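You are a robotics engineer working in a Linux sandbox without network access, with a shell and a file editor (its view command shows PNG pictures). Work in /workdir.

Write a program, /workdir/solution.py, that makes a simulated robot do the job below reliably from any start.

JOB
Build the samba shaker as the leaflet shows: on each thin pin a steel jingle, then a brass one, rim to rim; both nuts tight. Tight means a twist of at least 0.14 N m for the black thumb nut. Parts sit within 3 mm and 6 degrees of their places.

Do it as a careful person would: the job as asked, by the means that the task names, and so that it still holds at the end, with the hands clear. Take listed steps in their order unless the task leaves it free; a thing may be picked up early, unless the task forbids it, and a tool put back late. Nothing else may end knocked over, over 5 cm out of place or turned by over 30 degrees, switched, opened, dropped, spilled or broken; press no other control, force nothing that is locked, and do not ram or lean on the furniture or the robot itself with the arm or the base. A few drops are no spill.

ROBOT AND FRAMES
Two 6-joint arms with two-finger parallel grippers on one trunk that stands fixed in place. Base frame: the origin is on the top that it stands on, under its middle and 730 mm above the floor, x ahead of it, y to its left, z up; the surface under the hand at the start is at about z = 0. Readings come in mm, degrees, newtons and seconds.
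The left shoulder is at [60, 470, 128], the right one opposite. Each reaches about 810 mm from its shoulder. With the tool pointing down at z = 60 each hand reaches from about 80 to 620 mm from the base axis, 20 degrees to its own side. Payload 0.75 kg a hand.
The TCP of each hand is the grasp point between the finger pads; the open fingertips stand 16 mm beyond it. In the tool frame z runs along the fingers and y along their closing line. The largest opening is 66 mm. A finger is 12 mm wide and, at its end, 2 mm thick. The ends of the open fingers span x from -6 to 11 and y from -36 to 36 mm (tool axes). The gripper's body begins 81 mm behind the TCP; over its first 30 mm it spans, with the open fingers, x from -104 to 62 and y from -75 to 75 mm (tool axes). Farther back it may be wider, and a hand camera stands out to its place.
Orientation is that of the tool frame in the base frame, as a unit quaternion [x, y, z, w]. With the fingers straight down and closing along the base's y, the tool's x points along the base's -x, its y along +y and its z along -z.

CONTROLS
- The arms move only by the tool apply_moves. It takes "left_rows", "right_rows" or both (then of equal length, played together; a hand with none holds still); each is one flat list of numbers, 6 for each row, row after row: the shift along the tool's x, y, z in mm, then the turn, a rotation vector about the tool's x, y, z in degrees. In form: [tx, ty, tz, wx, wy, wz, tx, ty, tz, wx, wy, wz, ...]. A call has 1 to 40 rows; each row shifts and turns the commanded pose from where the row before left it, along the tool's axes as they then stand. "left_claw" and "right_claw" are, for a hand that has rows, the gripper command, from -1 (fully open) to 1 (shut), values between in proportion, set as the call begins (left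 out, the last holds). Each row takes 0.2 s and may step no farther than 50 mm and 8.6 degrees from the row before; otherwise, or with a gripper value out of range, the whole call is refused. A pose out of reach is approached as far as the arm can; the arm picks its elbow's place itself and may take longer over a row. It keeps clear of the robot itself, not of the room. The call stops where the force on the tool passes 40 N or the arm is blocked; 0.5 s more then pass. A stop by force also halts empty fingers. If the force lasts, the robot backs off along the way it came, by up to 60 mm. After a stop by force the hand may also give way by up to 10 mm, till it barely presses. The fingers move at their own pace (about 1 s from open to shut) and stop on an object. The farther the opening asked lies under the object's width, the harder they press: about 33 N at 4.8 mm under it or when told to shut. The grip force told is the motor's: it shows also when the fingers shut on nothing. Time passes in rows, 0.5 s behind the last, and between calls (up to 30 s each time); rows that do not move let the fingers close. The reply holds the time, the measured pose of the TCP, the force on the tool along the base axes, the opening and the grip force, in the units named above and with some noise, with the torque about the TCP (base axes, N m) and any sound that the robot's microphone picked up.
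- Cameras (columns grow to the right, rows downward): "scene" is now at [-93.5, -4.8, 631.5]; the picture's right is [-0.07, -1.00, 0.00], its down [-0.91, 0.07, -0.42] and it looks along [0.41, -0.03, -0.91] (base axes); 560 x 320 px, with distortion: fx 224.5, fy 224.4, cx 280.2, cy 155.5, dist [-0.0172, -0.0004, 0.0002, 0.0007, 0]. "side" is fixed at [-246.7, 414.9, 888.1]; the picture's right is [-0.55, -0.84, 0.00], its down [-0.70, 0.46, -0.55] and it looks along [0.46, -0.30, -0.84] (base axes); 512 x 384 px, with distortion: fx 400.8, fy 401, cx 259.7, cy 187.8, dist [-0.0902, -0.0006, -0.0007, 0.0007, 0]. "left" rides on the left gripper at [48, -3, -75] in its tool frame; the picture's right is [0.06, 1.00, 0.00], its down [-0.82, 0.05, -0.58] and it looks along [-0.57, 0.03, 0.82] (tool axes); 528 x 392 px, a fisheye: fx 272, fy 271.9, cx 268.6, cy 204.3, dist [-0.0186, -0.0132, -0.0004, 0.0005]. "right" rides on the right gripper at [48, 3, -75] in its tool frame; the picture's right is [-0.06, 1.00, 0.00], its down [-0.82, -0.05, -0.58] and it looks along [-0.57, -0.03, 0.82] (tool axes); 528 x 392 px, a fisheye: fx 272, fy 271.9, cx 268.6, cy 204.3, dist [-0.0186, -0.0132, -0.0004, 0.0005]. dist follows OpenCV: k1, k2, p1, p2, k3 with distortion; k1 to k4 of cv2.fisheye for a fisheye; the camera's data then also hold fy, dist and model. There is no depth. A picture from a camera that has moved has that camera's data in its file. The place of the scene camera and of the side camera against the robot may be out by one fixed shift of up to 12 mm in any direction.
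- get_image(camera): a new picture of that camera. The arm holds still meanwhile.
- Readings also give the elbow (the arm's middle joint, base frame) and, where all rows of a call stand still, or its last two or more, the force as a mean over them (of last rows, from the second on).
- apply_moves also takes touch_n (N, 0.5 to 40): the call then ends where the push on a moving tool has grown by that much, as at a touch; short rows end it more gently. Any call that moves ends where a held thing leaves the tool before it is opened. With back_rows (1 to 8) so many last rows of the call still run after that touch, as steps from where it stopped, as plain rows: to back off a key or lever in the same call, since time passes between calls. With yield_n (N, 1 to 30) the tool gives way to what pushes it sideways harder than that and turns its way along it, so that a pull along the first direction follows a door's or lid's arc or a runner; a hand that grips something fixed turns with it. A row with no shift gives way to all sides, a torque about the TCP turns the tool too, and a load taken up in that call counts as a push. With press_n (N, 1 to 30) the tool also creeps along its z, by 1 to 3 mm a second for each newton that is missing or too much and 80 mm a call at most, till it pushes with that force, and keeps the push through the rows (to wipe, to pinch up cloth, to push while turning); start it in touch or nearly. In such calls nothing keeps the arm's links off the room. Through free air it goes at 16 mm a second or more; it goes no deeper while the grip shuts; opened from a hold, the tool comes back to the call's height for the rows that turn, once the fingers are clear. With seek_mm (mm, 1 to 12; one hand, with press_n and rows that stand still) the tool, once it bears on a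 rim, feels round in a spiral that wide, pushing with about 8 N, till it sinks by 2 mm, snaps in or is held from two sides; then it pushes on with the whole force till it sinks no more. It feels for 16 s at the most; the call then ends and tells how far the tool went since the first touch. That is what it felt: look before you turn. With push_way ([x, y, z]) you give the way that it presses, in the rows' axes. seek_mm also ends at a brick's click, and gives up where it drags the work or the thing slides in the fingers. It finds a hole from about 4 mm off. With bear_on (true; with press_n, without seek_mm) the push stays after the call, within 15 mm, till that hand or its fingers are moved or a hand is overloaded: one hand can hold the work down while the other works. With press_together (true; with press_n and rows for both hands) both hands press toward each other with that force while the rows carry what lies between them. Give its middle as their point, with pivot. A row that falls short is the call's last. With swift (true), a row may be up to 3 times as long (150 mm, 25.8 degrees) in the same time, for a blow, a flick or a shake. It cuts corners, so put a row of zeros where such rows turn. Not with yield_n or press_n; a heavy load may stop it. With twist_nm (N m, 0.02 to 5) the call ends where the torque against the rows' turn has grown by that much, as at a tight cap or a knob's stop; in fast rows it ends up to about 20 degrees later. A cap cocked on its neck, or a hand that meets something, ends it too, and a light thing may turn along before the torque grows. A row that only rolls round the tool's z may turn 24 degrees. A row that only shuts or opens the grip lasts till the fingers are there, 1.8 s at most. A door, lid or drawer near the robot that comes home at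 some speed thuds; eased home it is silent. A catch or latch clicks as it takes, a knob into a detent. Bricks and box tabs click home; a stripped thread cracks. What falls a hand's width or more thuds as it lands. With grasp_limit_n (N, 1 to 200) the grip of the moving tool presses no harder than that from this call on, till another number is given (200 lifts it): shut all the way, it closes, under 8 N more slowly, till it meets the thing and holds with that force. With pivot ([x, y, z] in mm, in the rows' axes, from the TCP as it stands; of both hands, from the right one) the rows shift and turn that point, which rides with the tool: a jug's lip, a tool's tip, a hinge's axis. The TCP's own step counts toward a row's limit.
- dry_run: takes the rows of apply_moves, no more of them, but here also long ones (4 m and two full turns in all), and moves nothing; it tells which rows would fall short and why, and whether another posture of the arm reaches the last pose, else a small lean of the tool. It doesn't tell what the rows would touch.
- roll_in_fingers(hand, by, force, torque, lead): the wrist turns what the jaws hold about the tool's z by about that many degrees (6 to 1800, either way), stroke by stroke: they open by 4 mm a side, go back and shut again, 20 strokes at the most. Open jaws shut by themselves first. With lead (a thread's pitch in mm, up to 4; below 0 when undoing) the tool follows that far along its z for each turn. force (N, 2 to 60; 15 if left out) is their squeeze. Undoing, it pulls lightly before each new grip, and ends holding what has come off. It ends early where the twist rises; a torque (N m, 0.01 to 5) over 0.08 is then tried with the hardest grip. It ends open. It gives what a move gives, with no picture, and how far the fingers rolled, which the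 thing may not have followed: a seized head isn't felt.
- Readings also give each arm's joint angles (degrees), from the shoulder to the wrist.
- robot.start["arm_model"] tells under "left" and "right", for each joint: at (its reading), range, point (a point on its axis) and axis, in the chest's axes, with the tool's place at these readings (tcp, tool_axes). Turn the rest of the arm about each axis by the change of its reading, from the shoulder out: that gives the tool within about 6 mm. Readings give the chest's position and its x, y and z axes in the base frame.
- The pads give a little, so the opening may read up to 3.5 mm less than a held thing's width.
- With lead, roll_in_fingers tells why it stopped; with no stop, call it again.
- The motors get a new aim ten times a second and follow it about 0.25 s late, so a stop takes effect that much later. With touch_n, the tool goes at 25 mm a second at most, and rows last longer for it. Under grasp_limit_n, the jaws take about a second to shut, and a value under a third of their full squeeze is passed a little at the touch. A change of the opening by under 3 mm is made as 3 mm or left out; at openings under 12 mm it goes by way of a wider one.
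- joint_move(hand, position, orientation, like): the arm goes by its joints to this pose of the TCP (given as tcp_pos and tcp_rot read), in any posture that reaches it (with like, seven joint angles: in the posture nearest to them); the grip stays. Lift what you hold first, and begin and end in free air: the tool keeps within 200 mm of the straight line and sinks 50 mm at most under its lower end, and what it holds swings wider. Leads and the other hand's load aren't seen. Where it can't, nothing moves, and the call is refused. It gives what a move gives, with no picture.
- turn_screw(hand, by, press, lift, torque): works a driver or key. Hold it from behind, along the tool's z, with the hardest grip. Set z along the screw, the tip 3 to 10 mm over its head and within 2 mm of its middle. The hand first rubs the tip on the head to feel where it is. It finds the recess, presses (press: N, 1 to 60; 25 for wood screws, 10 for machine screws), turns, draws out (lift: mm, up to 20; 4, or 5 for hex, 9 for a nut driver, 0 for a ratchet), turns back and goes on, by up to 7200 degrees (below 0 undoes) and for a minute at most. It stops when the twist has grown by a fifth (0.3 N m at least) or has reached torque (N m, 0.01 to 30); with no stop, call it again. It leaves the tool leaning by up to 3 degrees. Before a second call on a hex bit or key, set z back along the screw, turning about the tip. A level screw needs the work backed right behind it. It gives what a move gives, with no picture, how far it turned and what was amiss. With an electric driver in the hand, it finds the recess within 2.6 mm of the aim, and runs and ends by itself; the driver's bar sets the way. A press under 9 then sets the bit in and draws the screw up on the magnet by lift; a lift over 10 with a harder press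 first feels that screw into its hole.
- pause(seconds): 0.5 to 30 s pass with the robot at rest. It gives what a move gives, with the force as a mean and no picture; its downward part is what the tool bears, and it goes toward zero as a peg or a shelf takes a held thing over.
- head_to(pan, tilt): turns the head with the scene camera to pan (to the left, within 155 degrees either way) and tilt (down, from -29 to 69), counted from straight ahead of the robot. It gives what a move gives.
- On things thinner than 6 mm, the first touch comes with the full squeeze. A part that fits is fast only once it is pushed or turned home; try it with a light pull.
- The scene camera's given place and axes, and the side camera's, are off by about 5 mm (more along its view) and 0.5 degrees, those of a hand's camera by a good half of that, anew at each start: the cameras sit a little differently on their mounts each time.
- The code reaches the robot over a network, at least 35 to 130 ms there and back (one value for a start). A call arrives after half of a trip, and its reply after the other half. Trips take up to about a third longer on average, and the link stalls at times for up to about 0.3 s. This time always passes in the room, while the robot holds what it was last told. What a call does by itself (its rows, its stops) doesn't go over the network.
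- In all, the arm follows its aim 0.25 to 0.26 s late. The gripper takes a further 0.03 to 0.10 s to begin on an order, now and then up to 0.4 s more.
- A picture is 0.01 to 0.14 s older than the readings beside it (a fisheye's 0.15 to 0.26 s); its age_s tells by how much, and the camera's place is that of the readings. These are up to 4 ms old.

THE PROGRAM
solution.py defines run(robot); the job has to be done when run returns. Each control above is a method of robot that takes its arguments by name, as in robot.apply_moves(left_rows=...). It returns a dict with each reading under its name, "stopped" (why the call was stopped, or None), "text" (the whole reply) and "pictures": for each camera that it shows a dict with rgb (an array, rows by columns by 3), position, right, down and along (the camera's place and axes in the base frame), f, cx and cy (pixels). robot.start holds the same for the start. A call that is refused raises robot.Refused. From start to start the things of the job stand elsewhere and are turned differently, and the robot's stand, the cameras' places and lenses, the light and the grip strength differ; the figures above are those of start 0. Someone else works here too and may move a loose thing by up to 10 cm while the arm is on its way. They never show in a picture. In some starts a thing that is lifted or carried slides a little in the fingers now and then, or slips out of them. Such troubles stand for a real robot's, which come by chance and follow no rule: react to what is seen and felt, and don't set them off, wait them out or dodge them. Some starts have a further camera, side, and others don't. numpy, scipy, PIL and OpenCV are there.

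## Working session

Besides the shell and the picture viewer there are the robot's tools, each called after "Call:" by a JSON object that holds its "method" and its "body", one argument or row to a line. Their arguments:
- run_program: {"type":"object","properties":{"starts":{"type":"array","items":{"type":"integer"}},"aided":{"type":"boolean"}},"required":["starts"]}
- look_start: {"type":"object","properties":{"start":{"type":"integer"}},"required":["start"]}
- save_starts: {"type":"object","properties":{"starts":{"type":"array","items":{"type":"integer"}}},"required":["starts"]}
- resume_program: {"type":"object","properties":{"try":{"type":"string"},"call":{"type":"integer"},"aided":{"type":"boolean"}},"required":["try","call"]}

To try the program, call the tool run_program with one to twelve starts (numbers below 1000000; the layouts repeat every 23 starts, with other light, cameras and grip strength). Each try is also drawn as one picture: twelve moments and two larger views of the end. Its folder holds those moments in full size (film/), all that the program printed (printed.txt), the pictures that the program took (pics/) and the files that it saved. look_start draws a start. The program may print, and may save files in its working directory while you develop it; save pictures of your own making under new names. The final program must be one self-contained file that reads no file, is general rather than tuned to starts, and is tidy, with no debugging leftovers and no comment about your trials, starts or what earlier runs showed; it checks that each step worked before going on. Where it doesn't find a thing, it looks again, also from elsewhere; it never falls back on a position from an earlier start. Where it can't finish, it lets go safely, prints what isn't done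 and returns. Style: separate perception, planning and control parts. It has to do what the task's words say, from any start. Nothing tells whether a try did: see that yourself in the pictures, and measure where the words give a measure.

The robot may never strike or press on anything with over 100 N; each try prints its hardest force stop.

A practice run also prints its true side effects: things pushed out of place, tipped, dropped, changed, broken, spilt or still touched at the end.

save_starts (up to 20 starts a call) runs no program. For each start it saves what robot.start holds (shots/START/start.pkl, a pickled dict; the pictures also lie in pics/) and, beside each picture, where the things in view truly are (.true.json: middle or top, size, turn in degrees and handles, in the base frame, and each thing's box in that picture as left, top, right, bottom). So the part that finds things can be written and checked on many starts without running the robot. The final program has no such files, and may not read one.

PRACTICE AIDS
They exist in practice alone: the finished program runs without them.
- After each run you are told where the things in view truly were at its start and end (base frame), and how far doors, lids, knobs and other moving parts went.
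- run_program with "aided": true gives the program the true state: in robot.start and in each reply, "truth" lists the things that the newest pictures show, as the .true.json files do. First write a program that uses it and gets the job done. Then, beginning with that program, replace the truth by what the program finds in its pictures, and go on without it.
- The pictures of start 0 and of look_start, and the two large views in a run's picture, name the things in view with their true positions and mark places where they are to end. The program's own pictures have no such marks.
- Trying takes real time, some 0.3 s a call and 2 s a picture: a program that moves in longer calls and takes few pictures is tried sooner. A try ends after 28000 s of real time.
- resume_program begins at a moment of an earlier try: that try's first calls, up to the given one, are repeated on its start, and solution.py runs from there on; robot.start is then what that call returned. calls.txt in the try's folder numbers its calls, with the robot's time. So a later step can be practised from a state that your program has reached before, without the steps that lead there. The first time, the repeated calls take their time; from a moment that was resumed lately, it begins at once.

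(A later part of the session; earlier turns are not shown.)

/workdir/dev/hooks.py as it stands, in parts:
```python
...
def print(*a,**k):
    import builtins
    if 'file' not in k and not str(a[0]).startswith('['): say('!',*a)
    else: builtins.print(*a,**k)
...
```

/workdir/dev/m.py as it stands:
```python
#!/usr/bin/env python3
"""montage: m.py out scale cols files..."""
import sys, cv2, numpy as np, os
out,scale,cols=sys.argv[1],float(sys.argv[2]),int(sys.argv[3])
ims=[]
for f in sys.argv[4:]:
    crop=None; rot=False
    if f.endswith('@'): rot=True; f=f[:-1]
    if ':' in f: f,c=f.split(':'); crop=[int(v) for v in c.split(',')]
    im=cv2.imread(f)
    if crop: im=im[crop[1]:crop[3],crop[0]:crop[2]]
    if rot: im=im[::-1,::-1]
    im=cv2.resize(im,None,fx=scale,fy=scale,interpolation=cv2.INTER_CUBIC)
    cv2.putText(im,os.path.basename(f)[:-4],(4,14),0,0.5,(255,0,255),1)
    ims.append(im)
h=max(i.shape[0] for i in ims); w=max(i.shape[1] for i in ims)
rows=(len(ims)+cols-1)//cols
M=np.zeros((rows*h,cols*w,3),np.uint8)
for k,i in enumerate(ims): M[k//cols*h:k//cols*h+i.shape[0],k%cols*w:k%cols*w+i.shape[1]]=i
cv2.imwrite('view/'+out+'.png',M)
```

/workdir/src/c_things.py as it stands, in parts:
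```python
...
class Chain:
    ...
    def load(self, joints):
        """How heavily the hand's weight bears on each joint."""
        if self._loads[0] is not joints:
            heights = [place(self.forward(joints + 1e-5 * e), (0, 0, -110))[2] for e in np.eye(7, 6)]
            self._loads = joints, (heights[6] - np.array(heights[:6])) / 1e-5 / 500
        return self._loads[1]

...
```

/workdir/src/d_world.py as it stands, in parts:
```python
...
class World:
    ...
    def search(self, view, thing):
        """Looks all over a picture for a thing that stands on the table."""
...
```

View /workdir/view/m1.png

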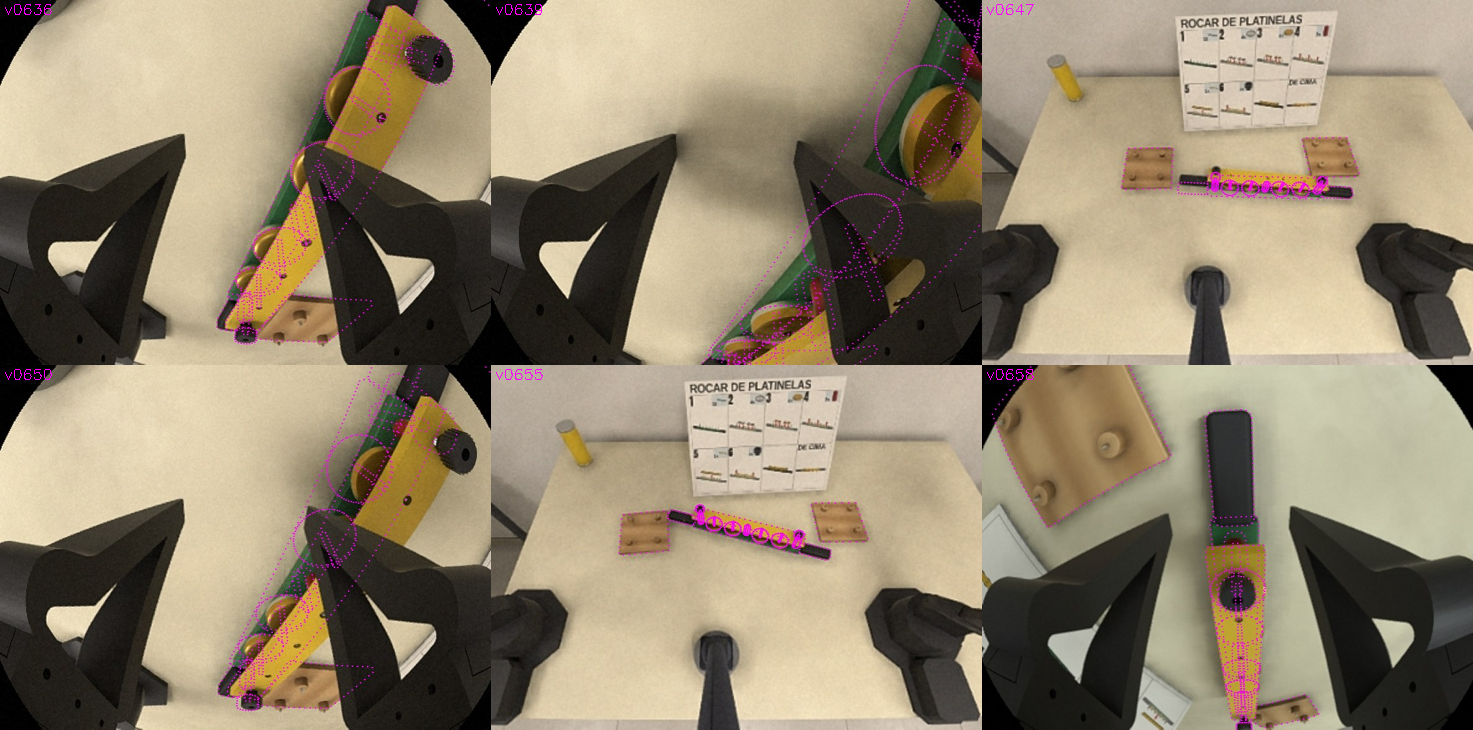

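```bash
cd /workdir && python3 - <<'EOF'
import pickle
L=pickle.load(open('/workdir/runs/022_start3/log.pkl','rb'))
tcp=None
for n,nm,kw,r in L['log']:
    if 'right_tcp_pos' in r: tcp=r['right_tcp_pos']
    if 438<=n<=470 and nm=='get_image':
        t=r['truth']; t=t['things'] if isinstance(t,dict) else t
        print(n,tcp,[(x['centre'],x['tilt']) for x in t if 'nut' in x['name'] or 'frame' in x['name']])
EOF
R=runs/022_start3; C=250,100,550,400; python3 dev/m.py m1 1.3 4 $R/v0440.jpg:$C $R/v0443.jpg:$C $R/v0447.jpg:$C $R/v0453.jpg:$C $R/v0456.jpg:$C $R/v0465.jpg:$C $R/v0469.jpg:$C $R/v0472.jpg:$C
```

```text
440 [188.7, -295.8, 107.7] [([264.0, 3.0, 32.0], 0), ([186.0, -295.0, 95.0], 0), ([423.0, -331.0, 10.0], 0)]
443 [264.3, -127.8, 106.4] [([264.0, 3.0, 32.0], 0), ([263.0, -129.0, 94.0], 0), ([423.0, -331.0, 10.0], 0)]
447 [266.8, -129.7, 93.5] [([264.0, 3.0, 32.0], 0), ([265.0, -131.0, 81.0], 1), ([423.0, -331.0, 10.0], 0)]
453 [266.3, -130.1, 81.7] [([264.0, 3.0, 32.0], 0), ([265.0, -131.0, 69.0], 1), ([423.0, -331.0, 10.0], 0)]
456 [264.9, -133.1, 96.6] [([265.0, 3.0, 32.0], 0), ([264.0, -134.0, 84.0], 4), ([423.0, -331.0, 10.0], 0)]
465 [263.6, -132.4, 85.1] [([265.0, 3.0, 32.0], 0), ([263.0, -133.0, 72.0], 2), ([423.0, -331.0, 10.0], 0)]
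469 [263.8, -131.5, 102.8] [([265.0, 3.0, 32.0], 0), ([250.0, -148.0, 62.0], 93), ([423.0, -331.0, 10.0], 0)]
```

View /workdir/view/m1.png

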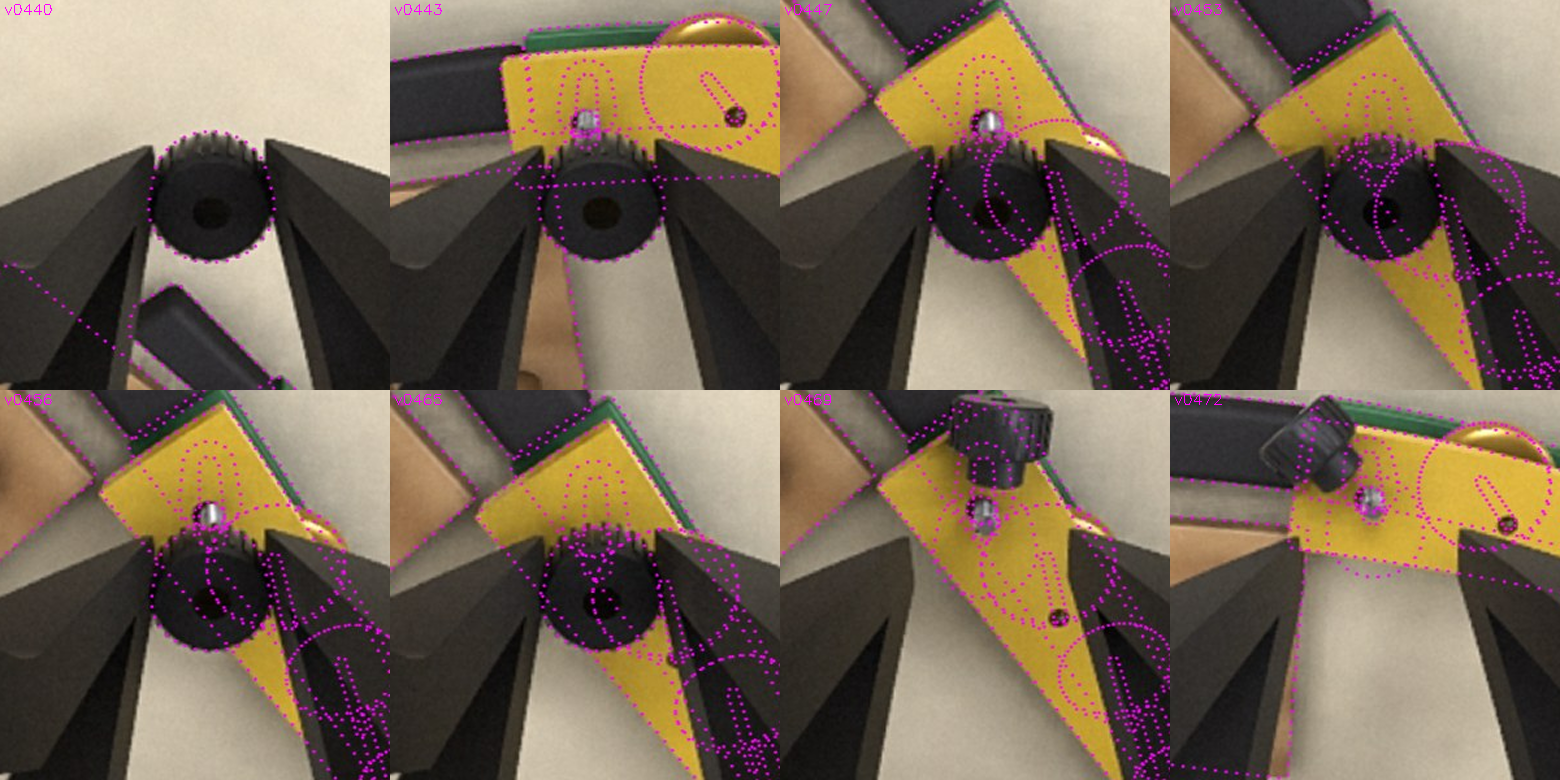

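```bash
cd /workdir && cat > dev/hj.py <<'EOF'
"""hj.py runs: jumps of the hold, low supports"""
import sys,re,numpy as np
v=lambda s:np.array([float(x) for x in s.split()])
for run in sys.argv[1:]:
    last=None; low={}
    for l in open(run+'/log.txt'):
        if 'PLAN' in l: last=None; kind=l.split()[3]
        m=re.search(r'\[(\d+)\].* z (\d+) hold (\S+)/(\S+) \[(.*?)\] tilt \[(.*?)\]',l)
        if m:
            h=np.r_[v(m[5]),v(m[6])]; low.setdefault(kind,[]).append(float(m[3]))
            if last is not None and (np.linalg.norm((h-last)[:3])>1.2 or np.linalg.norm((h-last)[3:])>2.5): print(run[5:],m[1],kind,'z',m[2],m[3],m[4],(h-last).round(1))
            last=h
    print('   ',run[5:],{k:(min(x),round(float(np.median(x)),2)) for k,x in low.items()})
EOF
python3 dev/hj.py runs/022_start*; awk -F'[][]' '$2>=630 && $2<=790' runs/022_start5/log.txt | grep -v settle | cut -c1-150 | head -42
```

```text
022_start1 136 steel z 30 0.60 0.60 [-1.4  0.2  0.4 -0.9  0.2]
    022_start1 {'steel': (0.51, 0.71), 'brass': (0.68, 0.83), 'spacer': (0.5, 1.0), 'rail': (0.59, 0.85), 'thumb': (0.62, 0.69)}
022_start3 453 thumb z 84 0.54 0.79 [-2.2  0.2  3.9 -3.2 -0.2]
    022_start3 {'steel': (0.43, 0.64), 'brass': (0.69, 0.88), 'spacer': (0.64, 1.0), 'rail': (0.86, 0.91), 'thumb': (0.54, 0.66)}
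    022_start4 {'steel': (0.5, 0.63)}
    022_start5 {'steel': (0.55, 0.7), 'brass': (0.64, 0.87), 'spacer': (0.65, 1.0), 'rail': (0.8, 0.9), 'thumb': (0.51, 0.62)}
022_start6 89 steel z 104 0.65 0.74 [-1.3  0.1  0.7 -1.5  0.9]
    022_start6 {'steel': (0.6, 0.76), 'brass': (0.71, 0.89), 'spacer': (0.63, 1.0), 'rail': (0.84, 0.88), 'thumb': (0.43, 0.79)}
022_start7 119 steel z 72 0.70 0.79 [-0.5 -0.1  0.9 -3.5  1.4]
022_start7 365 brass z 103 0.39 0.91 [  2.5  -0.   -5.2 -13.3   0. ]
    022_start7 {'steel': (0.45, 0.71), 'brass': (0.36, 0.84), 'spacer': (0.67, 1.0), 'rail': (0.82, 0.86), 'thumb': (0.49, 0.74)}
[630]    look right z 103  peg 1.00  | fra 0.95 [0.7 0.3 0.1] | rai 0.86 [ 0.  -0.9 -0.1]
[630]    measure thu 0.85 [-2.1  0.2 -0. ]
[633]    look right z 43  fra 0.97 [-0.4  0.1 -0. ]
[633]    measure thu 0.78 [ 0.  -0.1 -0.1]
[635]    opening 0 -> 20.5
[638]    look right z 110 hold 1.00/1.00 [ 0.1 -0.2 25.1] tilt [-0.1  0.1] peg 1.00  | fra 0.93 [0.6 0.1 0.2] | spa 0.92 [ 1.1 -0.2  0.4]
[641]    look right z 107 hold 0.90/0.74 [-0.  -0.1 25.3] tilt [-0.2  0.1] peg 1.00  | fra 0.97 [ 0.4  0.2 -0.4] | rai 0.71 [-0.  -0.7  0. ]
[645]    look right z 94 hold 0.62/0.62 [-0.1 -0.1 25.4] tilt [-0.2  0.1] peg 0.91  | rai 0.89 [-0.2 -0.4  0.8]
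[655]    dip [-0.2  0.6 -7.9] rot [-0.1  0.6 -0. ] F [-2.3 -4.3  8.5]
[657]    look right z 80 hold 0.51/0.54 [-0.1 -0.1 25.4] tilt [-0.2  0.1] peg 0.90  | fra 0.97 [-0.7  0.9 -0.2] | rai 0.86 [ 0.2 -0.8  0.6]
[657]    PECK thumb nut False gap -2.5
[660]    look right z 96 hold 0.62/0.60 [-0.1 -0.1 25.4] tilt [-0.2  0.1] peg 0.91  | fra 0.97 [-0.6  0.   0. ] | rai 0.89 [-0.3  0.2  0.3]
[667]    dip [-0.9  0.3 -8.2] rot [-0.3  0.6 -0.1] F [-1.6 -1.   8. ]
[669]    look right z 80 hold 0.53/0.53 [-0.1 -0.1 25.4] tilt [-0.2  0.1] peg 0.90  | fra 0.95 [-0.9  0.8 -0.1] | rai 0.84 [-0.1 -1.   0.4]
[669]    PECK thumb nut False gap -2.6
[672]    look right z 92 hold 0.59/0.59 [-0.1 -0.1 25.4] tilt [-0.2  0.1] peg 0.90  | fra 0.85 [-1.2 -0.1  0. ] | rai!!! 0.85 [-0.7 -0.1  0.2]
[676]    dip [ 0.9  0.4 -2.6] rot [ 0.1 -0.4  0.1] F [-4.6 -8.4  6.4]
[678]    look right z 86 hold 0.57/0.59 [-0.1 -0.1 25.4] tilt [-0.2  0.1] peg 0.90  | fra 0.86 [-0.9 -0.1 -0. ] | rai!!! 0.85 [-0.2  0.1  0.3]
[678]    PECK thumb nut False gap 3.0
[682]    look right z 113 hold 0.95/0.93 [-0.2 -0.  25.4] tilt [-0.3  0. ] peg 1.00  | fra 0.96 [-0.  -2.8 -0.6] | rai 0.72 [-0.2 -1.5  0. ]
[686]    look right z 100 hold 0.68/0.65 [-0.3 -0.  25.5] tilt [-0.3  0. ] peg 0.93  | fra 0.97 [-0.5  0.6  0.1] | rai 0.83 [-0.3 -0.8  0.6]
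[697]    dip [ 0.3 -0.1 -8.3] rot [-0.9  0.4  0.4] F [-0.7 -0.8 10.4]
[699]    look right z 80 hold 0.53/0.55 [-0.3 -0.  25.5] tilt [-0.3  0. ] peg 0.93  | fra 1.00 [ 0.3  1.2 -0.2] | rai 0.83 [-0.  -0.3  0.3]
[699]    PECK thumb nut False gap -2.8
[702]    look right z 94 hold 0.57/0.60 [-0.3 -0.  25.5] tilt [-0.3  0. ] peg 0.90  | fra 1.00 [-0.2  0.2  0. ] | rai 0.88 [-0.1  0.   0.3]
[708]    dip [-0.4 -0.1 -2.9] rot [-0.6  0.5  0.1] F [-1.5 -2.2  7.3]
[710]    look right z 85 hold 0.55/0.53 [-0.3 -0.  25.5] tilt [-0.3  0. ] peg 0.91  | fra 1.00 [-0.2  1.1  0. ] | rai 0.90 [-0.1 -0.4  0.2]
[710]    PECK thumb nut False gap 2.6
[713]    look right z 95 hold 0.62/0.62 [-0.3 -0.  25.5] tilt [-0.3  0.1] peg 0.90  | fra 1.00 [0.3 0.2 0. ] | rai 0.87 [ 0.  -0.2  0.3]
[720]    dip [-0.2 -0.2 -8.4] rot [-0.5  0.2  0.2] F [-3.  -5.4  6.7]
[722]    look right z 80 hold 0.53/0.54 [-0.3 -0.  25.5] tilt [-0.3  0.1] peg 0.93  | fra 0.93 [-0.8  0.6 -0.1] | rai 0.82 [-0.3 -0.8  0.3]
[722]    PECK thumb nut False gap -2.8
[726]    look right z 106 hold 0.78/0.78 [-0.4 -0.1 25.5] tilt [-0.3  0.1] peg 1.00  | fra 0.98 [ 0.3 -0.4 -0.4] | rai 0.72 [ 0.  -0.6 -0.2]
[730]    look right z 97 hold 0.60/0.65 [-0.4 -0.1 25.5] tilt [-0.3  0.1] peg 0.91  | fra 0.97 [-0.5  0.2  0. ] | rai 0.85 [-0.1 -0.3  0.4]
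[740]    dip [ 0.6 -0.1 -2.7] rot [-0.6  0.2 -0.3] F [-3.  -6.7  7.8]
[742]    look right z 86 hold 0.56/0.59 [-0.4 -0.1 25.5] tilt [-0.3  0.1] peg 0.90  | fra 0.97 [-0.2  0.3  0. ] | rai 0.89 [ 0.  -0.   0.4]
[742]    PECK thumb nut False gap 2.7
[745]    look right z 95 hold 0.62/0.62 [-0.5 -0.2 25.7] tilt [-0.3 -0. ] peg 0.90  | fra 1.00 [0.2 0.1 0. ] | rai 0.86 [-0.1 -0.3  0.4]
[749]    dip [-1.  -0.8 -3. ] rot [-0.3  0.5  0.2] F [-2.6 -5.9  4.7]
[751]    look right z 86 hold 0.56/0.56 [-0.5 -0.2 25.7] tilt [-0.3 -0. ] peg 0.92  | fra 1.00 [-0.   1.  -0.1] | rai!!! 0.84 [-0.2 -0.6  0.4]
[751]    PECK thumb nut False gap 2.7
[754]    look right z 98 hold 0.60/0.65 [-0.5 -0.2 25.7] tilt [-0.3 -0. ] peg 0.91  | rai 0.89 [ 0.  -0.7  0.4]
```

```bash
cd /workdir && cat > dev/tz.py <<'EOF'
"""tz.py word runs: believed against true height of the held part at each look"""
import sys,pickle,numpy as np
H={'thumb nut':9.5,'spacer':15,'steel jingle':3.5,'brass jingle':3.5,'rail':5}
for run in sys.argv[2:]:
    L=pickle.load(open(run+'/log.pkl','rb')); T={n:r for n,nm,kw,r in L['log']}; out=[]
    for v in L['views']:
        if v['load'] and sys.argv[1] in v['load']:
            p=v['camera']@np.linalg.inv(v['mount'])@v['hold']; c=p[:3,3]+p[:3,2]*H[v['load']]
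            t=T[v['n']]['truth']; t=t['things'] if isinstance(t,dict) else t
            x=[x for x in t if sys.argv[1] in x['name']]
            if x:
                x=min(x,key=lambda x:np.linalg.norm(x['centre']-c)); out.append('%d:%d%+.1f'%(v['n'],x['centre'][2],c[2]-x['centre'][2]))
    print(run[5:],' '.join(out))
EOF
python3 dev/tz.py nut runs/022_start{1,3,5,6,7}; python3 dev/tz.py spacer runs/022_start{1,5}; python3 dev/tz.py brass runs/022_start{5,7};python3 dev/tz.py steel runs/022_start{5,7}
```

```text
022_start1 479:96-1.4 482:94-1.2 486:80-0.8 494:67-1.9 595:95-0.8 598:92-0.5 602:79-0.8 608:67-1.3
022_start3 440:95-1.1 443:94-1.3 447:81-1.3 453:69-5.0 456:84-4.8 465:72-4.5
022_start5 509:94-1.0 512:94-1.2 516:80-0.8 533:67-1.8 638:95-0.3 641:93-1.9 645:80-2.0 657:67-2.6 660:82-2.4 669:67-2.7 672:79-2.8 678:73-3.1 682:100-3.0 686:86-2.3 699:67-2.9 702:80-2.4 710:72-2.5 713:82-2.5 722:67-2.9 726:93-3.1 730:84-3.0 742:73-3.4 745:81-2.6 751:72-2.4 754:85-3.3 764:73-3.6 770:98-2.7 789:96-1.0 792:94-1.3 796:79-2.2 804:67-2.2
022_start6 494:96-1.7 497:94-1.6 501:81-1.8 511:67-1.9 614:94-1.6 617:94-1.1 621:79-0.9 628:67-1.4
022_start7 527:95-1.3 530:94-1.1 534:81-1.3 545:72-1.7 548:82-1.8 558:67-1.8 669:96-1.3 672:94-2.0 676:80-1.8 686:67-1.5
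022_start1 318:100-1.5 321:102-0.2 325:71-0.1 332:27-0.3 351:99+0.1 354:99-0.8 358:86+0.1 368:30-0.7 385:100-0.3 388:99-0.5 392:85-1.2 405:31-1.2
022_start5 372:99-0.6 375:97-0.9 379:70-0.6 386:29-1.4 404:99-0.7 407:100-1.6 411:85-1.0 420:30-1.5 437:90+0.1 441:98-0.3 445:84-0.4 457:31-0.9
022_start5 226:94-0.1 229:87+0.6 234:54+1.2 244:27+1.6 261:94+0.7 264:86+1.0 269:54+1.5 279:25+2.3 296:96+0.8 299:86+1.0 304:54+1.7 318:27+1.4 338:95+1.2 341:85+0.7 346:55+1.1 356:26+1.6
022_start7 219:91+1.7 235:96+0.1 238:88+0.7 242:54+0.5 251:53+1.2 264:26+1.0 280:96+0.5 283:89+0.5 287:53+1.3 301:26+1.7 316:95+0.0 319:87+0.8 324:54+1.1 335:26+1.1 362:97-5.4 365:94+0.4 369:53+0.8 379:27+0.9
022_start5 45:91-0.5 48:93-0.6 66:91+0.1 69:87-0.4 73:61-0.9 88:18-0.8 105:91-0.4 108:91-1.0 127:92-1.0 130:88-0.7 134:60-0.8 142:19-1.1 160:92-0.4 163:88+0.2 167:59+0.1 179:19+0.1 195:91+0.1 198:87-0.1 202:58-0.9 210:19-0.5
022_start7 45:93-0.4 48:92+0.8 65:90-0.8 68:90-0.7 72:59-0.3 82:18-0.5 99:93-0.8 102:91+0.1 106:61+0.4 119:59-1.0 128:21-1.4 144:93+0.2 147:89-0.8 151:60-0.2 164:16-0.8 182:93-0.3 185:89-0.8 189:61+0.1 203:19-1.2
```

```bash
cd /workdir && ls && wc -l src/*.py dev/hooks.py && cat src/a_geom.py src/b_picture.py
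```

```text
__pycache__
dev
pics
runs
shots
solution.py
src
src_bak1
src_bak2
start0
view
   76 src/a_geom.py
  307 src/b_picture.py
  235 src/c_things.py
  249 src/d_world.py
  234 src/e_plan.py
  227 src/f_arm.py
  372 src/g_bench.py
  102 src/h_job.py
  102 dev/hooks.py
 1904 total
import itertools

import cv2
import numpy as np
from scipy.spatial.transform import Rotation

# ======================================================================================
# GEOMETRY: poses are 4 x 4 matrices, lengths are in mm
# ======================================================================================

UP = np.array([0.0, 0.0, 1.0])


def pose(position=(0, 0, 0), rotation=np.eye(3)):
    result = np.eye(4)
    result[:3, :3], result[:3, 3] = rotation, position
    return result


def turn(vector):
    """Rotation matrix of a rotation vector in radians."""
    return cv2.Rodrigues(np.asarray(vector, float))[0]


def turn_vector(rotation):
    return Rotation.from_matrix(rotation).as_rotvec()


def flat_pose(x, y, yaw=0.0, z=0.0):
    return pose((x, y, z), turn(UP * yaw))


def yaw_of(frame):
    return float(np.arctan2(frame[1, 0], frame[0, 0]))


def inverse(frame):
    return pose(-frame[:3, :3].T @ frame[:3, 3], frame[:3, :3].T)


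def place(frame, points):
    """Points given in a frame, expressed in that frame's parent."""
    return np.asarray(points, float) @ frame[:3, :3].T + frame[:3, 3]


def shifted(frame, shift):
    return pose(frame[:3, 3] + shift, frame[:3, :3])


def stepped(frame, step):
    """The frame after a shift and a turn (six numbers) in its own axes."""
    return frame @ pose(step[:3], turn(step[3:]))


def step_between(a, b):
    relative = inverse(a) @ b
    return np.r_[relative[:3, 3], turn_vector(relative[:3, :3])]


def unit(vectors):
    vectors = np.asarray(vectors, float)
    return vectors / (np.linalg.norm(vectors, axis=-1, keepdims=True) + 1e-12)


def wrapped(angle, period=2 * np.pi):
    return (angle + period / 2) % period - period / 2


def angle_between(a, b):
    return float(np.degrees(np.arccos(np.clip(unit(a) @ unit(b), -1, 1))))


def nearest_rotation(matrix):
    u, _, vt = np.linalg.svd(matrix)
    return u @ vt


# ======================================================================================
# PERCEPTION: pictures, outlines and model fitting
# ======================================================================================

LIGHT_GAMMA = 2.2


def ramp(values, low, high):
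    return np.clip((values - low) / (high - low), 0, 1)


def sample(image, pixels):
    """Bilinear samples at an (n, m, 2) array of pixel positions."""
    pixels = np.nan_to_num(pixels).astype(np.float32)
    return cv2.remap(image, pixels[..., 0], pixels[..., 1], cv2.INTER_LINEAR,
                     borderMode=cv2.BORDER_REPLICATE)


class Picture:
    """One camera picture: its lens, and how much each pixel looks like each material.

    Colours are judged against the table's; `table` is that colour in a wider view of the same camera."""

    def __init__(self, data, table=None):
        self.rgb = np.asarray(data["rgb"], np.float32)
        self.size = np.array(self.rgb.shape[1::-1])
        self.focal = np.array([data["f"], data.get("fy", data["f"])])
        self.centre = np.array([data["cx"], data["cy"]])
        self.dist = np.asarray(data.get("dist", np.zeros(5)), float)
        self.fisheye = data.get("model") == "fisheye"
        axes = np.array([data["right"], data["down"], data["along"]]).T
        self.told = pose(data["position"], nearest_rotation(axes))
        self.camera = self.told
        self.lit = np.ones(self.rgb.shape[:2], np.float32)
        if self.fisheye:
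            border = (self.rgb.max(2) < 12).astype(np.uint8)
            rows, columns = np.indices(border.shape)
            border[np.hypot(columns - self.centre[0], rows - self.centre[1]) < 0.97 * self.focal[0]] = 0
            self.lit -= cv2.dilate(border, np.ones((13, 13), np.uint8))
        self.free = self.lit.copy()
        self.table = self._table_colour() if table is None else self._colour_like(table)
        self._classify(self.table)

    def _colour_like(self, table):
        colours = self.rgb[::4, ::4].reshape(-1, 3)
        ratios = np.log((colours + 1) / table)
        colours = colours[(np.ptp(ratios, axis=1) < 0.045) & (ratios[:, 1] > -0.6)]
        if len(colours) < 200:
            return table
        return np.median(colours[colours[:, 1] >= np.percentile(colours[:, 1], 35)], 0)

    def _table_colour(self):
        grid = np.stack(np.meshgrid(*(np.arange(0, n, 4) for n in self.size)), -1).reshape(-1, 2)
        spots, colours = self.on_level(grid, 0), self.rgb[grid[:, 1], grid[:, 0]]
        pale = (colours.min(1) > 0.55 * colours.max(1)) & (colours[:, 1] > 60)
        near = pale & (abs(spots[:, 0] - 150) < 330) & (abs(spots[:, 1]) < 560)
        colours = colours[near if near.sum() > 200 else pale if pale.any() else slice(None)]
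        colours = colours[colours[:, 1] >= np.percentile(colours[:, 1], 35)]
        blueness = colours[:, 2] / (colours[:, 1] + 1)
        return np.median(colours[blueness <= np.percentile(blueness, 30) + 0.04], 0)

    def _classify(self, table):
        self.linear = ((self.rgb / table) ** LIGHT_GAMMA).astype(np.float32)
        relative = (cv2.GaussianBlur(self.rgb, (0, 0), 0.7) + 4) / (table + 4)
        red = np.log(relative[..., 0] / relative[..., 1])
        blue = np.log(relative[..., 2] / relative[..., 1])
        light = relative.max(2)
        seen = ramp(light, 0.14, 0.26)
        dark = ramp(light, 0.55, 0.3)
        self.materials = {
            "green": ramp(red, -0.15, -0.4) * ramp(light, 0.1, 0.2),
            "red": ramp(red + blue, 0.15, 0.45) * ramp(red, 0.15, 0.35) * seen,
            "yellow": ramp(blue, -0.38, -0.7) * ramp(red, -0.15, 0) * ramp(red, 0.7, 0.55) * seen,
            "wood": ramp(red, 0.08, 0.2) * ramp(red + blue, 0.35, 0.2) * ramp(red + blue, -0.3, -0.12) * seen,
            "grey": ramp(blue, 0.0, 0.09) * ramp(abs(red), 0.2, 0.12) * ramp(light, 0.3, 0.42),
            "black": dark * ramp(abs(red), 0.35, 0.22) * ramp(blue, -0.3, -0.12),
            "table": ramp(abs(red), 0.14, 0.08) * ramp(blue, 0.1, 0.05) * ramp(blue, -0.3, -0.2)
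            * (1 - dark),
        }
        self.materials = {name: image.astype(np.float32) for name, image in self.materials.items()}

    def project(self, points):
        """Pixels of points that are given in the camera's frame."""
        k = self.dist
        if self.fisheye:
            radius = np.hypot(points[..., 0], points[..., 1]) + 1e-9
            angle = np.arctan2(radius, points[..., 2])
            a = np.minimum(angle, 1.4) ** 2
            bent = angle * (1 + a * (k[0] + a * (k[1] + a * (k[2] + a * k[3]))))
            return points[..., :2] * (bent / radius)[..., None] * self.focal + self.centre
        x, y = (points[..., i] / np.maximum(points[..., 2], 1e-3) for i in (0, 1))
        a = np.minimum(x * x + y * y, 3.0)
        gain = 1 + a * (k[0] + a * (k[1] + a * k[4]))
        bent = np.stack([x * gain + 2 * k[2] * x * y + k[3] * (a + 2 * x * x),
                         y * gain + k[2] * (a + 2 * y * y) + 2 * k[3] * x * y], -1)
        return bent * self.focal + self.centre

    def pixels(self, points):
        """Pixels of points that are given in the base frame."""
        return self.project(place(inverse(self.camera), points))

    def rays(self, pixels):
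        """Directions of sight in the base frame for an (n, 2) array of pixels."""
        flat = ((np.asarray(pixels, float) - self.centre) / self.focal).reshape(-1, 2)
        if self.fisheye:
            k, bent = self.dist, np.linalg.norm(flat, axis=1) + 1e-9
            angle = bent
            for _ in range(6):
                a = np.minimum(angle, 1.4) ** 2
                angle = bent / (1 + a * (k[0] + a * (k[1] + a * (k[2] + a * k[3]))))
            rays = np.c_[flat * (np.sin(angle) / bent)[:, None], np.cos(angle)]
        else:
            flat = cv2.undistortPoints(flat[:, None], np.eye(3), self.dist)[:, 0]
            rays = unit(np.c_[flat, np.ones(len(flat))])
        return rays @ self.camera[:3, :3].T

    def on_level(self, pixels, height):
        """Where the pixels' rays meet a level plane."""
        rays, eye = self.rays(pixels), self.camera[:3, 3]
        return eye + rays * ((height - eye[2]) / np.minimum(rays[:, 2], -1e-3))[:, None]

    def shows(self, pixels):
        """Which pixels lie in the picture and are not hidden."""
        inside = ((pixels > 4) & (pixels < self.size - 5)).all(-1)
        whole = np.clip(np.nan_to_num(pixels).round().astype(int), 0, self.size - 1)
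        return inside & (self.free[whole[..., 1], whole[..., 0]] > 0)

    def region(self, shape, where, margin=0):
        """Mask of the pixels that a shape covers, grown or shrunk by a margin in pixels."""
        mask = np.zeros(self.rgb.shape[:2], np.uint8)
        points, _ = shape.silhouette(where, self.camera, 0.02)
        cv2.fillPoly(mask, [np.clip(self.pixels(points), -3000, 3000).round().astype(np.int32)], 1)
        kernel = cv2.getStructuringElement(cv2.MORPH_ELLIPSE, (2 * abs(margin) + 1,) * 2)
        return (cv2.dilate if margin >= 0 else cv2.erode)(mask, kernel) > 0

    def coverage(self, shapes, where):
        """The share of the visible pixels of some shapes that look like their materials."""
        looks = np.concatenate([self.materials[s.material][self.region(s, where) & (self.free > 0)] for s in shapes])
        return float(looks.mean()) if len(looks) else 0.0

    def backdrop(self, shape, where):
        """The share of the pixels round a shape that look like the bare table."""
        ring = self.region(shape, where, 6) & ~self.region(shape, where, 3) & (self.free > 0)
        return float(self.materials["table"][ring].mean()) if ring.any() else 0.0

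    def hide(self, shape, where, margin=3):
        self.free[self.region(shape, where, margin)] = 0


class Shape:
    """A convex body of one material, with round holes (x, y, z, radius) in its top."""

    def __init__(self, vertices, material, holes=()):
        self.vertices = np.asarray(vertices, float)
        self.material, self.holes = material, holes

    def silhouette(self, where, camera, spacing):
        """Points along the outline, about `spacing` radians apart, and their outward normals."""
        eye, vertices = camera[:3, 3], place(where, self.vertices)
        sights = unit(vertices - eye)
        view = -UP if sights[:, 2].max() < -0.05 else unit(sights.mean(0))
        side = unit(np.cross(view, camera[:3, 0]))
        flat = sights @ np.c_[side, np.cross(view, side)] / np.maximum(sights @ view, 0.02)[:, None]
        ring = cv2.convexHull(flat.astype(np.float32), returnPoints=False)[:, 0]
        start, end = ring, np.roll(ring, -1)
        normals = unit(np.cross(sights[start], sights[end]))
        normals *= np.sign(np.einsum("ij,ij->i", normals, vertices[start] - vertices.mean(0)))[:, None]
        arcs = np.arccos(np.clip(np.einsum("ij,ij->i", sights[start], sights[end]), -1, 1)) + 1e-9
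        ends = np.cumsum(arcs)
        count = int(np.clip(ends[-1] / spacing, 24, 400))
        along = (np.arange(count) + 0.5) / count * ends[-1]
        edge = np.searchsorted(ends, along)
        share = 1 - (ends[edge] - along) / arcs[edge]
        ranges = np.linalg.norm(vertices - eye, axis=1)
        near, far = share * ranges[start][edge], (1 - share) * ranges[end][edge]
        weight = (near / (near + far))[:, None]
        return vertices[start][edge] * (1 - weight) + vertices[end][edge] * weight, normals[edge]

    def blocks(self, where, eye, points):
        """Which points the shape's bounding box hides from an eye."""
        eye, local = place(inverse(where), eye), place(inverse(where), points)
        bounds = np.array([self.vertices.min(0) + 0.5, self.vertices.max(0) - 0.5])
        shares = (bounds[:, None] - eye) / (local - eye + 1e-9)
        return shares.min(0).max(1) < np.minimum(shares.max(0).min(1), 1)

    def edges(self, where, camera, spacing, with_holes):
        """Points on the outline and the holes' rims, with normals that point away from the material."""
        points, normals = self.silhouette(where, camera, spacing)
        for hole in self.holes if with_holes else ():
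            sight = place(where, hole[:3]) - camera[:3, 3]
            if hole[3] * abs(sight @ where[:3, 2]) / (sight @ sight) > 1.1 * spacing:
                rim, outward = circle_edge(where, camera, hole[:3], hole[3], 12)
                points, normals = np.vstack([points, rim]), np.vstack([normals, -outward])
        return points, normals


def circle_edge(where, camera, centre, radius, count):
    """Points on a circle about a body's z axis, with their outward normals as a camera sees them."""
    angles = np.arange(count) * 2 * np.pi / count
    outward = np.c_[np.cos(angles), np.sin(angles), np.zeros(count)] @ where[:3, :3].T
    points = place(where, centre) + radius * outward
    normals = unit(np.cross(np.cross(where[:3, 2], outward), points - camera[:3, 3]))
    return points, normals * np.sign(np.einsum("ij,ij->i", normals, outward))[:, None]


def box(half_length, half_width, height, bevel=0.0):
    corners = []
    for x, y, z in itertools.product((-1, 1), (-1, 1), (0, 1)):
        for cut in (1 - np.eye(3)) * bevel:
            corners.append((x * (half_length - cut[0]), y * (half_width - cut[1]), abs(z * height - cut[2])))
    return np.array(corners)


def lathe(*profile):
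    angles = np.arange(48) * np.pi / 24
    return np.array([(r * np.cos(a), r * np.sin(a), z) for r, z in profile for a in angles])


def edge_terms(picture, points, normals, where):
    """Pixels and pixel normals of edge points, and how a step of the body moves the edges."""
    pixels = picture.pixels(points)
    slopes = np.stack([picture.pixels(points + 0.01 * axis) - pixels for axis in np.eye(3)], -1) / 0.01
    tangents = np.einsum("nij,nj->ni", slopes, np.cross(normals, points - picture.camera[:3, 3]))
    across = unit(np.c_[-tangents[:, 1], tangents[:, 0]])
    gradient = np.einsum("ni,nij->nj", across, slopes)
    sign = np.sign(np.einsum("nj,nj->n", gradient, normals))[:, None]
    gradient = (gradient * sign) @ where[:3, :3]
    return pixels, across * sign, np.c_[gradient, np.cross(place(inverse(where), points), gradient)]


def find_edges(picture, material, pixels, across, reach):
    """How far outward of each pixel the material ends, and whether it clearly does."""
    steps = np.arange(-reach - 3, reach + 3.01, 0.5)
    amount = sample(picture.materials[material], pixels[:, None] + steps[:, None] * across[:, None])
    total = np.cumsum(np.c_[np.zeros(len(pixels)), amount], 1)
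    k = np.arange(6, len(steps) - 6)
    drop = (total[:, k] - total[:, k - 5] - total[:, k + 6] + total[:, k + 1]) / 5
    best = np.argmax(drop - 0.25 * (steps[k] / reach) ** 2, 1)
    found = drop[np.arange(len(best)), best] > 0.4
    offsets, contrast = sharpen_edges(picture, pixels, across, steps[k][best])
    return offsets, found & (contrast > 0.1)


def sharpen_edges(picture, pixels, across, offsets):
    """Moves each offset to where the colour is halfway between the edge's two sides."""
    window = np.arange(-2.5, 2.51, 0.5)
    for _ in range(3):
        colours = sample(picture.linear, pixels[:, None] + (offsets[:, None] + window)[..., None] * across[:, None])
        outside = colours[:, -2:].mean(1)
        change = colours[:, :2].mean(1) - outside
        share = np.einsum("nsc,nc->ns", colours - outside[:, None], change) / ((change ** 2).sum(1) + 1e-6)[:, None]
        offsets = offsets + np.clip(np.clip(share[:, 1:-1], -0.1, 1.1).sum(1) * 0.5 - 2.25, -1, 1)
    level = colours.mean(1).sum(1) / 3 + 0.05
    return offsets, np.linalg.norm(change, axis=1) / np.sqrt(level)


class Fit:
    """The pose at which bodies fixed to each other best match their edges in a picture.

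    All edges may be seen a little too far out or in; that is the seventh unknown."""

    SWELL = 0.3

    def __init__(self, picture, shapes, guess, spread, reach):
        self.pose, prior = guess, np.linalg.inv(spread)
        for reach in [reach] + [r for r in (60, 40, 28, 19, 13, 9, 6, 4) if r < reach] + [3, 3]:
            slopes, offsets = self._measure(picture, shapes, reach)
            slopes = np.c_[slopes, np.ones(len(offsets))]
            pull, misses = prior @ step_between(self.pose, guess), offsets
            trust = min(1, 16 / max(len(offsets), 1)) / (0.25 + reach / 12) ** 2
            for softness in (1, 0.5, 0.3, 0.25):
                weights = trust / (1 + (misses / (softness * reach)) ** 2) ** 2
                normal = slopes.T @ (slopes * weights[:, None]) + np.diag([0] * 6 + [self.SWELL ** -2])
                gradient, coupling = slopes.T @ (weights * offsets), normal[:6, 6] / normal[6, 6]
                self.information = normal[:6, :6] - np.outer(coupling, normal[6, :6])
                self.gradient = gradient[:6] - coupling * gradient[6]
                step = np.linalg.solve(self.information + prior, self.gradient + pull)
                misses = offsets - slopes @ np.r_[step, gradient[6] / normal[6, 6] - coupling @ step]
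            self.pose = stepped(self.pose, step)
            self.gradient = self.gradient - self.information @ step
        matched = abs(misses) < 1.2
        self.support = matched.sum() / max(self.shown, 1)
        self.ends_matched = (matched & self._lengthwise(slopes)).sum()

    @staticmethod
    def _lengthwise(slopes):
        return abs(slopes[:, 0]) > 1.5 * abs(slopes[:, 1])

    def _measure(self, picture, shapes, reach):
        slopes, offsets = [np.zeros((0, 6))], [np.zeros(0)]
        self.shown = self.ends_shown = 0
        for shape in shapes:
            points, normals = shape.edges(self.pose, picture.camera, 3 / picture.focal[0], reach < 5)
            pixels, across, terms = edge_terms(picture, points, normals, self.pose)
            shown = picture.shows(pixels + 2 * across) & picture.shows(pixels - 2 * across)
            for other in (s for s in shapes if s is not shape):
                shown &= ~other.blocks(self.pose, picture.camera[:3, 3], points)
            if shown.any():
                pixels, across, terms = pixels[shown], across[shown], terms[shown]
                found_at, found = find_edges(picture, shape.material, pixels, across, reach)
                found &= picture.shows(pixels + (found_at[:, None] + 2) * across)
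                slopes.append(terms[found])
                offsets.append(found_at[found])
                self.shown += len(pixels)
                self.ends_shown += self._lengthwise(terms).sum()
        return np.vstack(slopes), np.concatenate(offsets)
```

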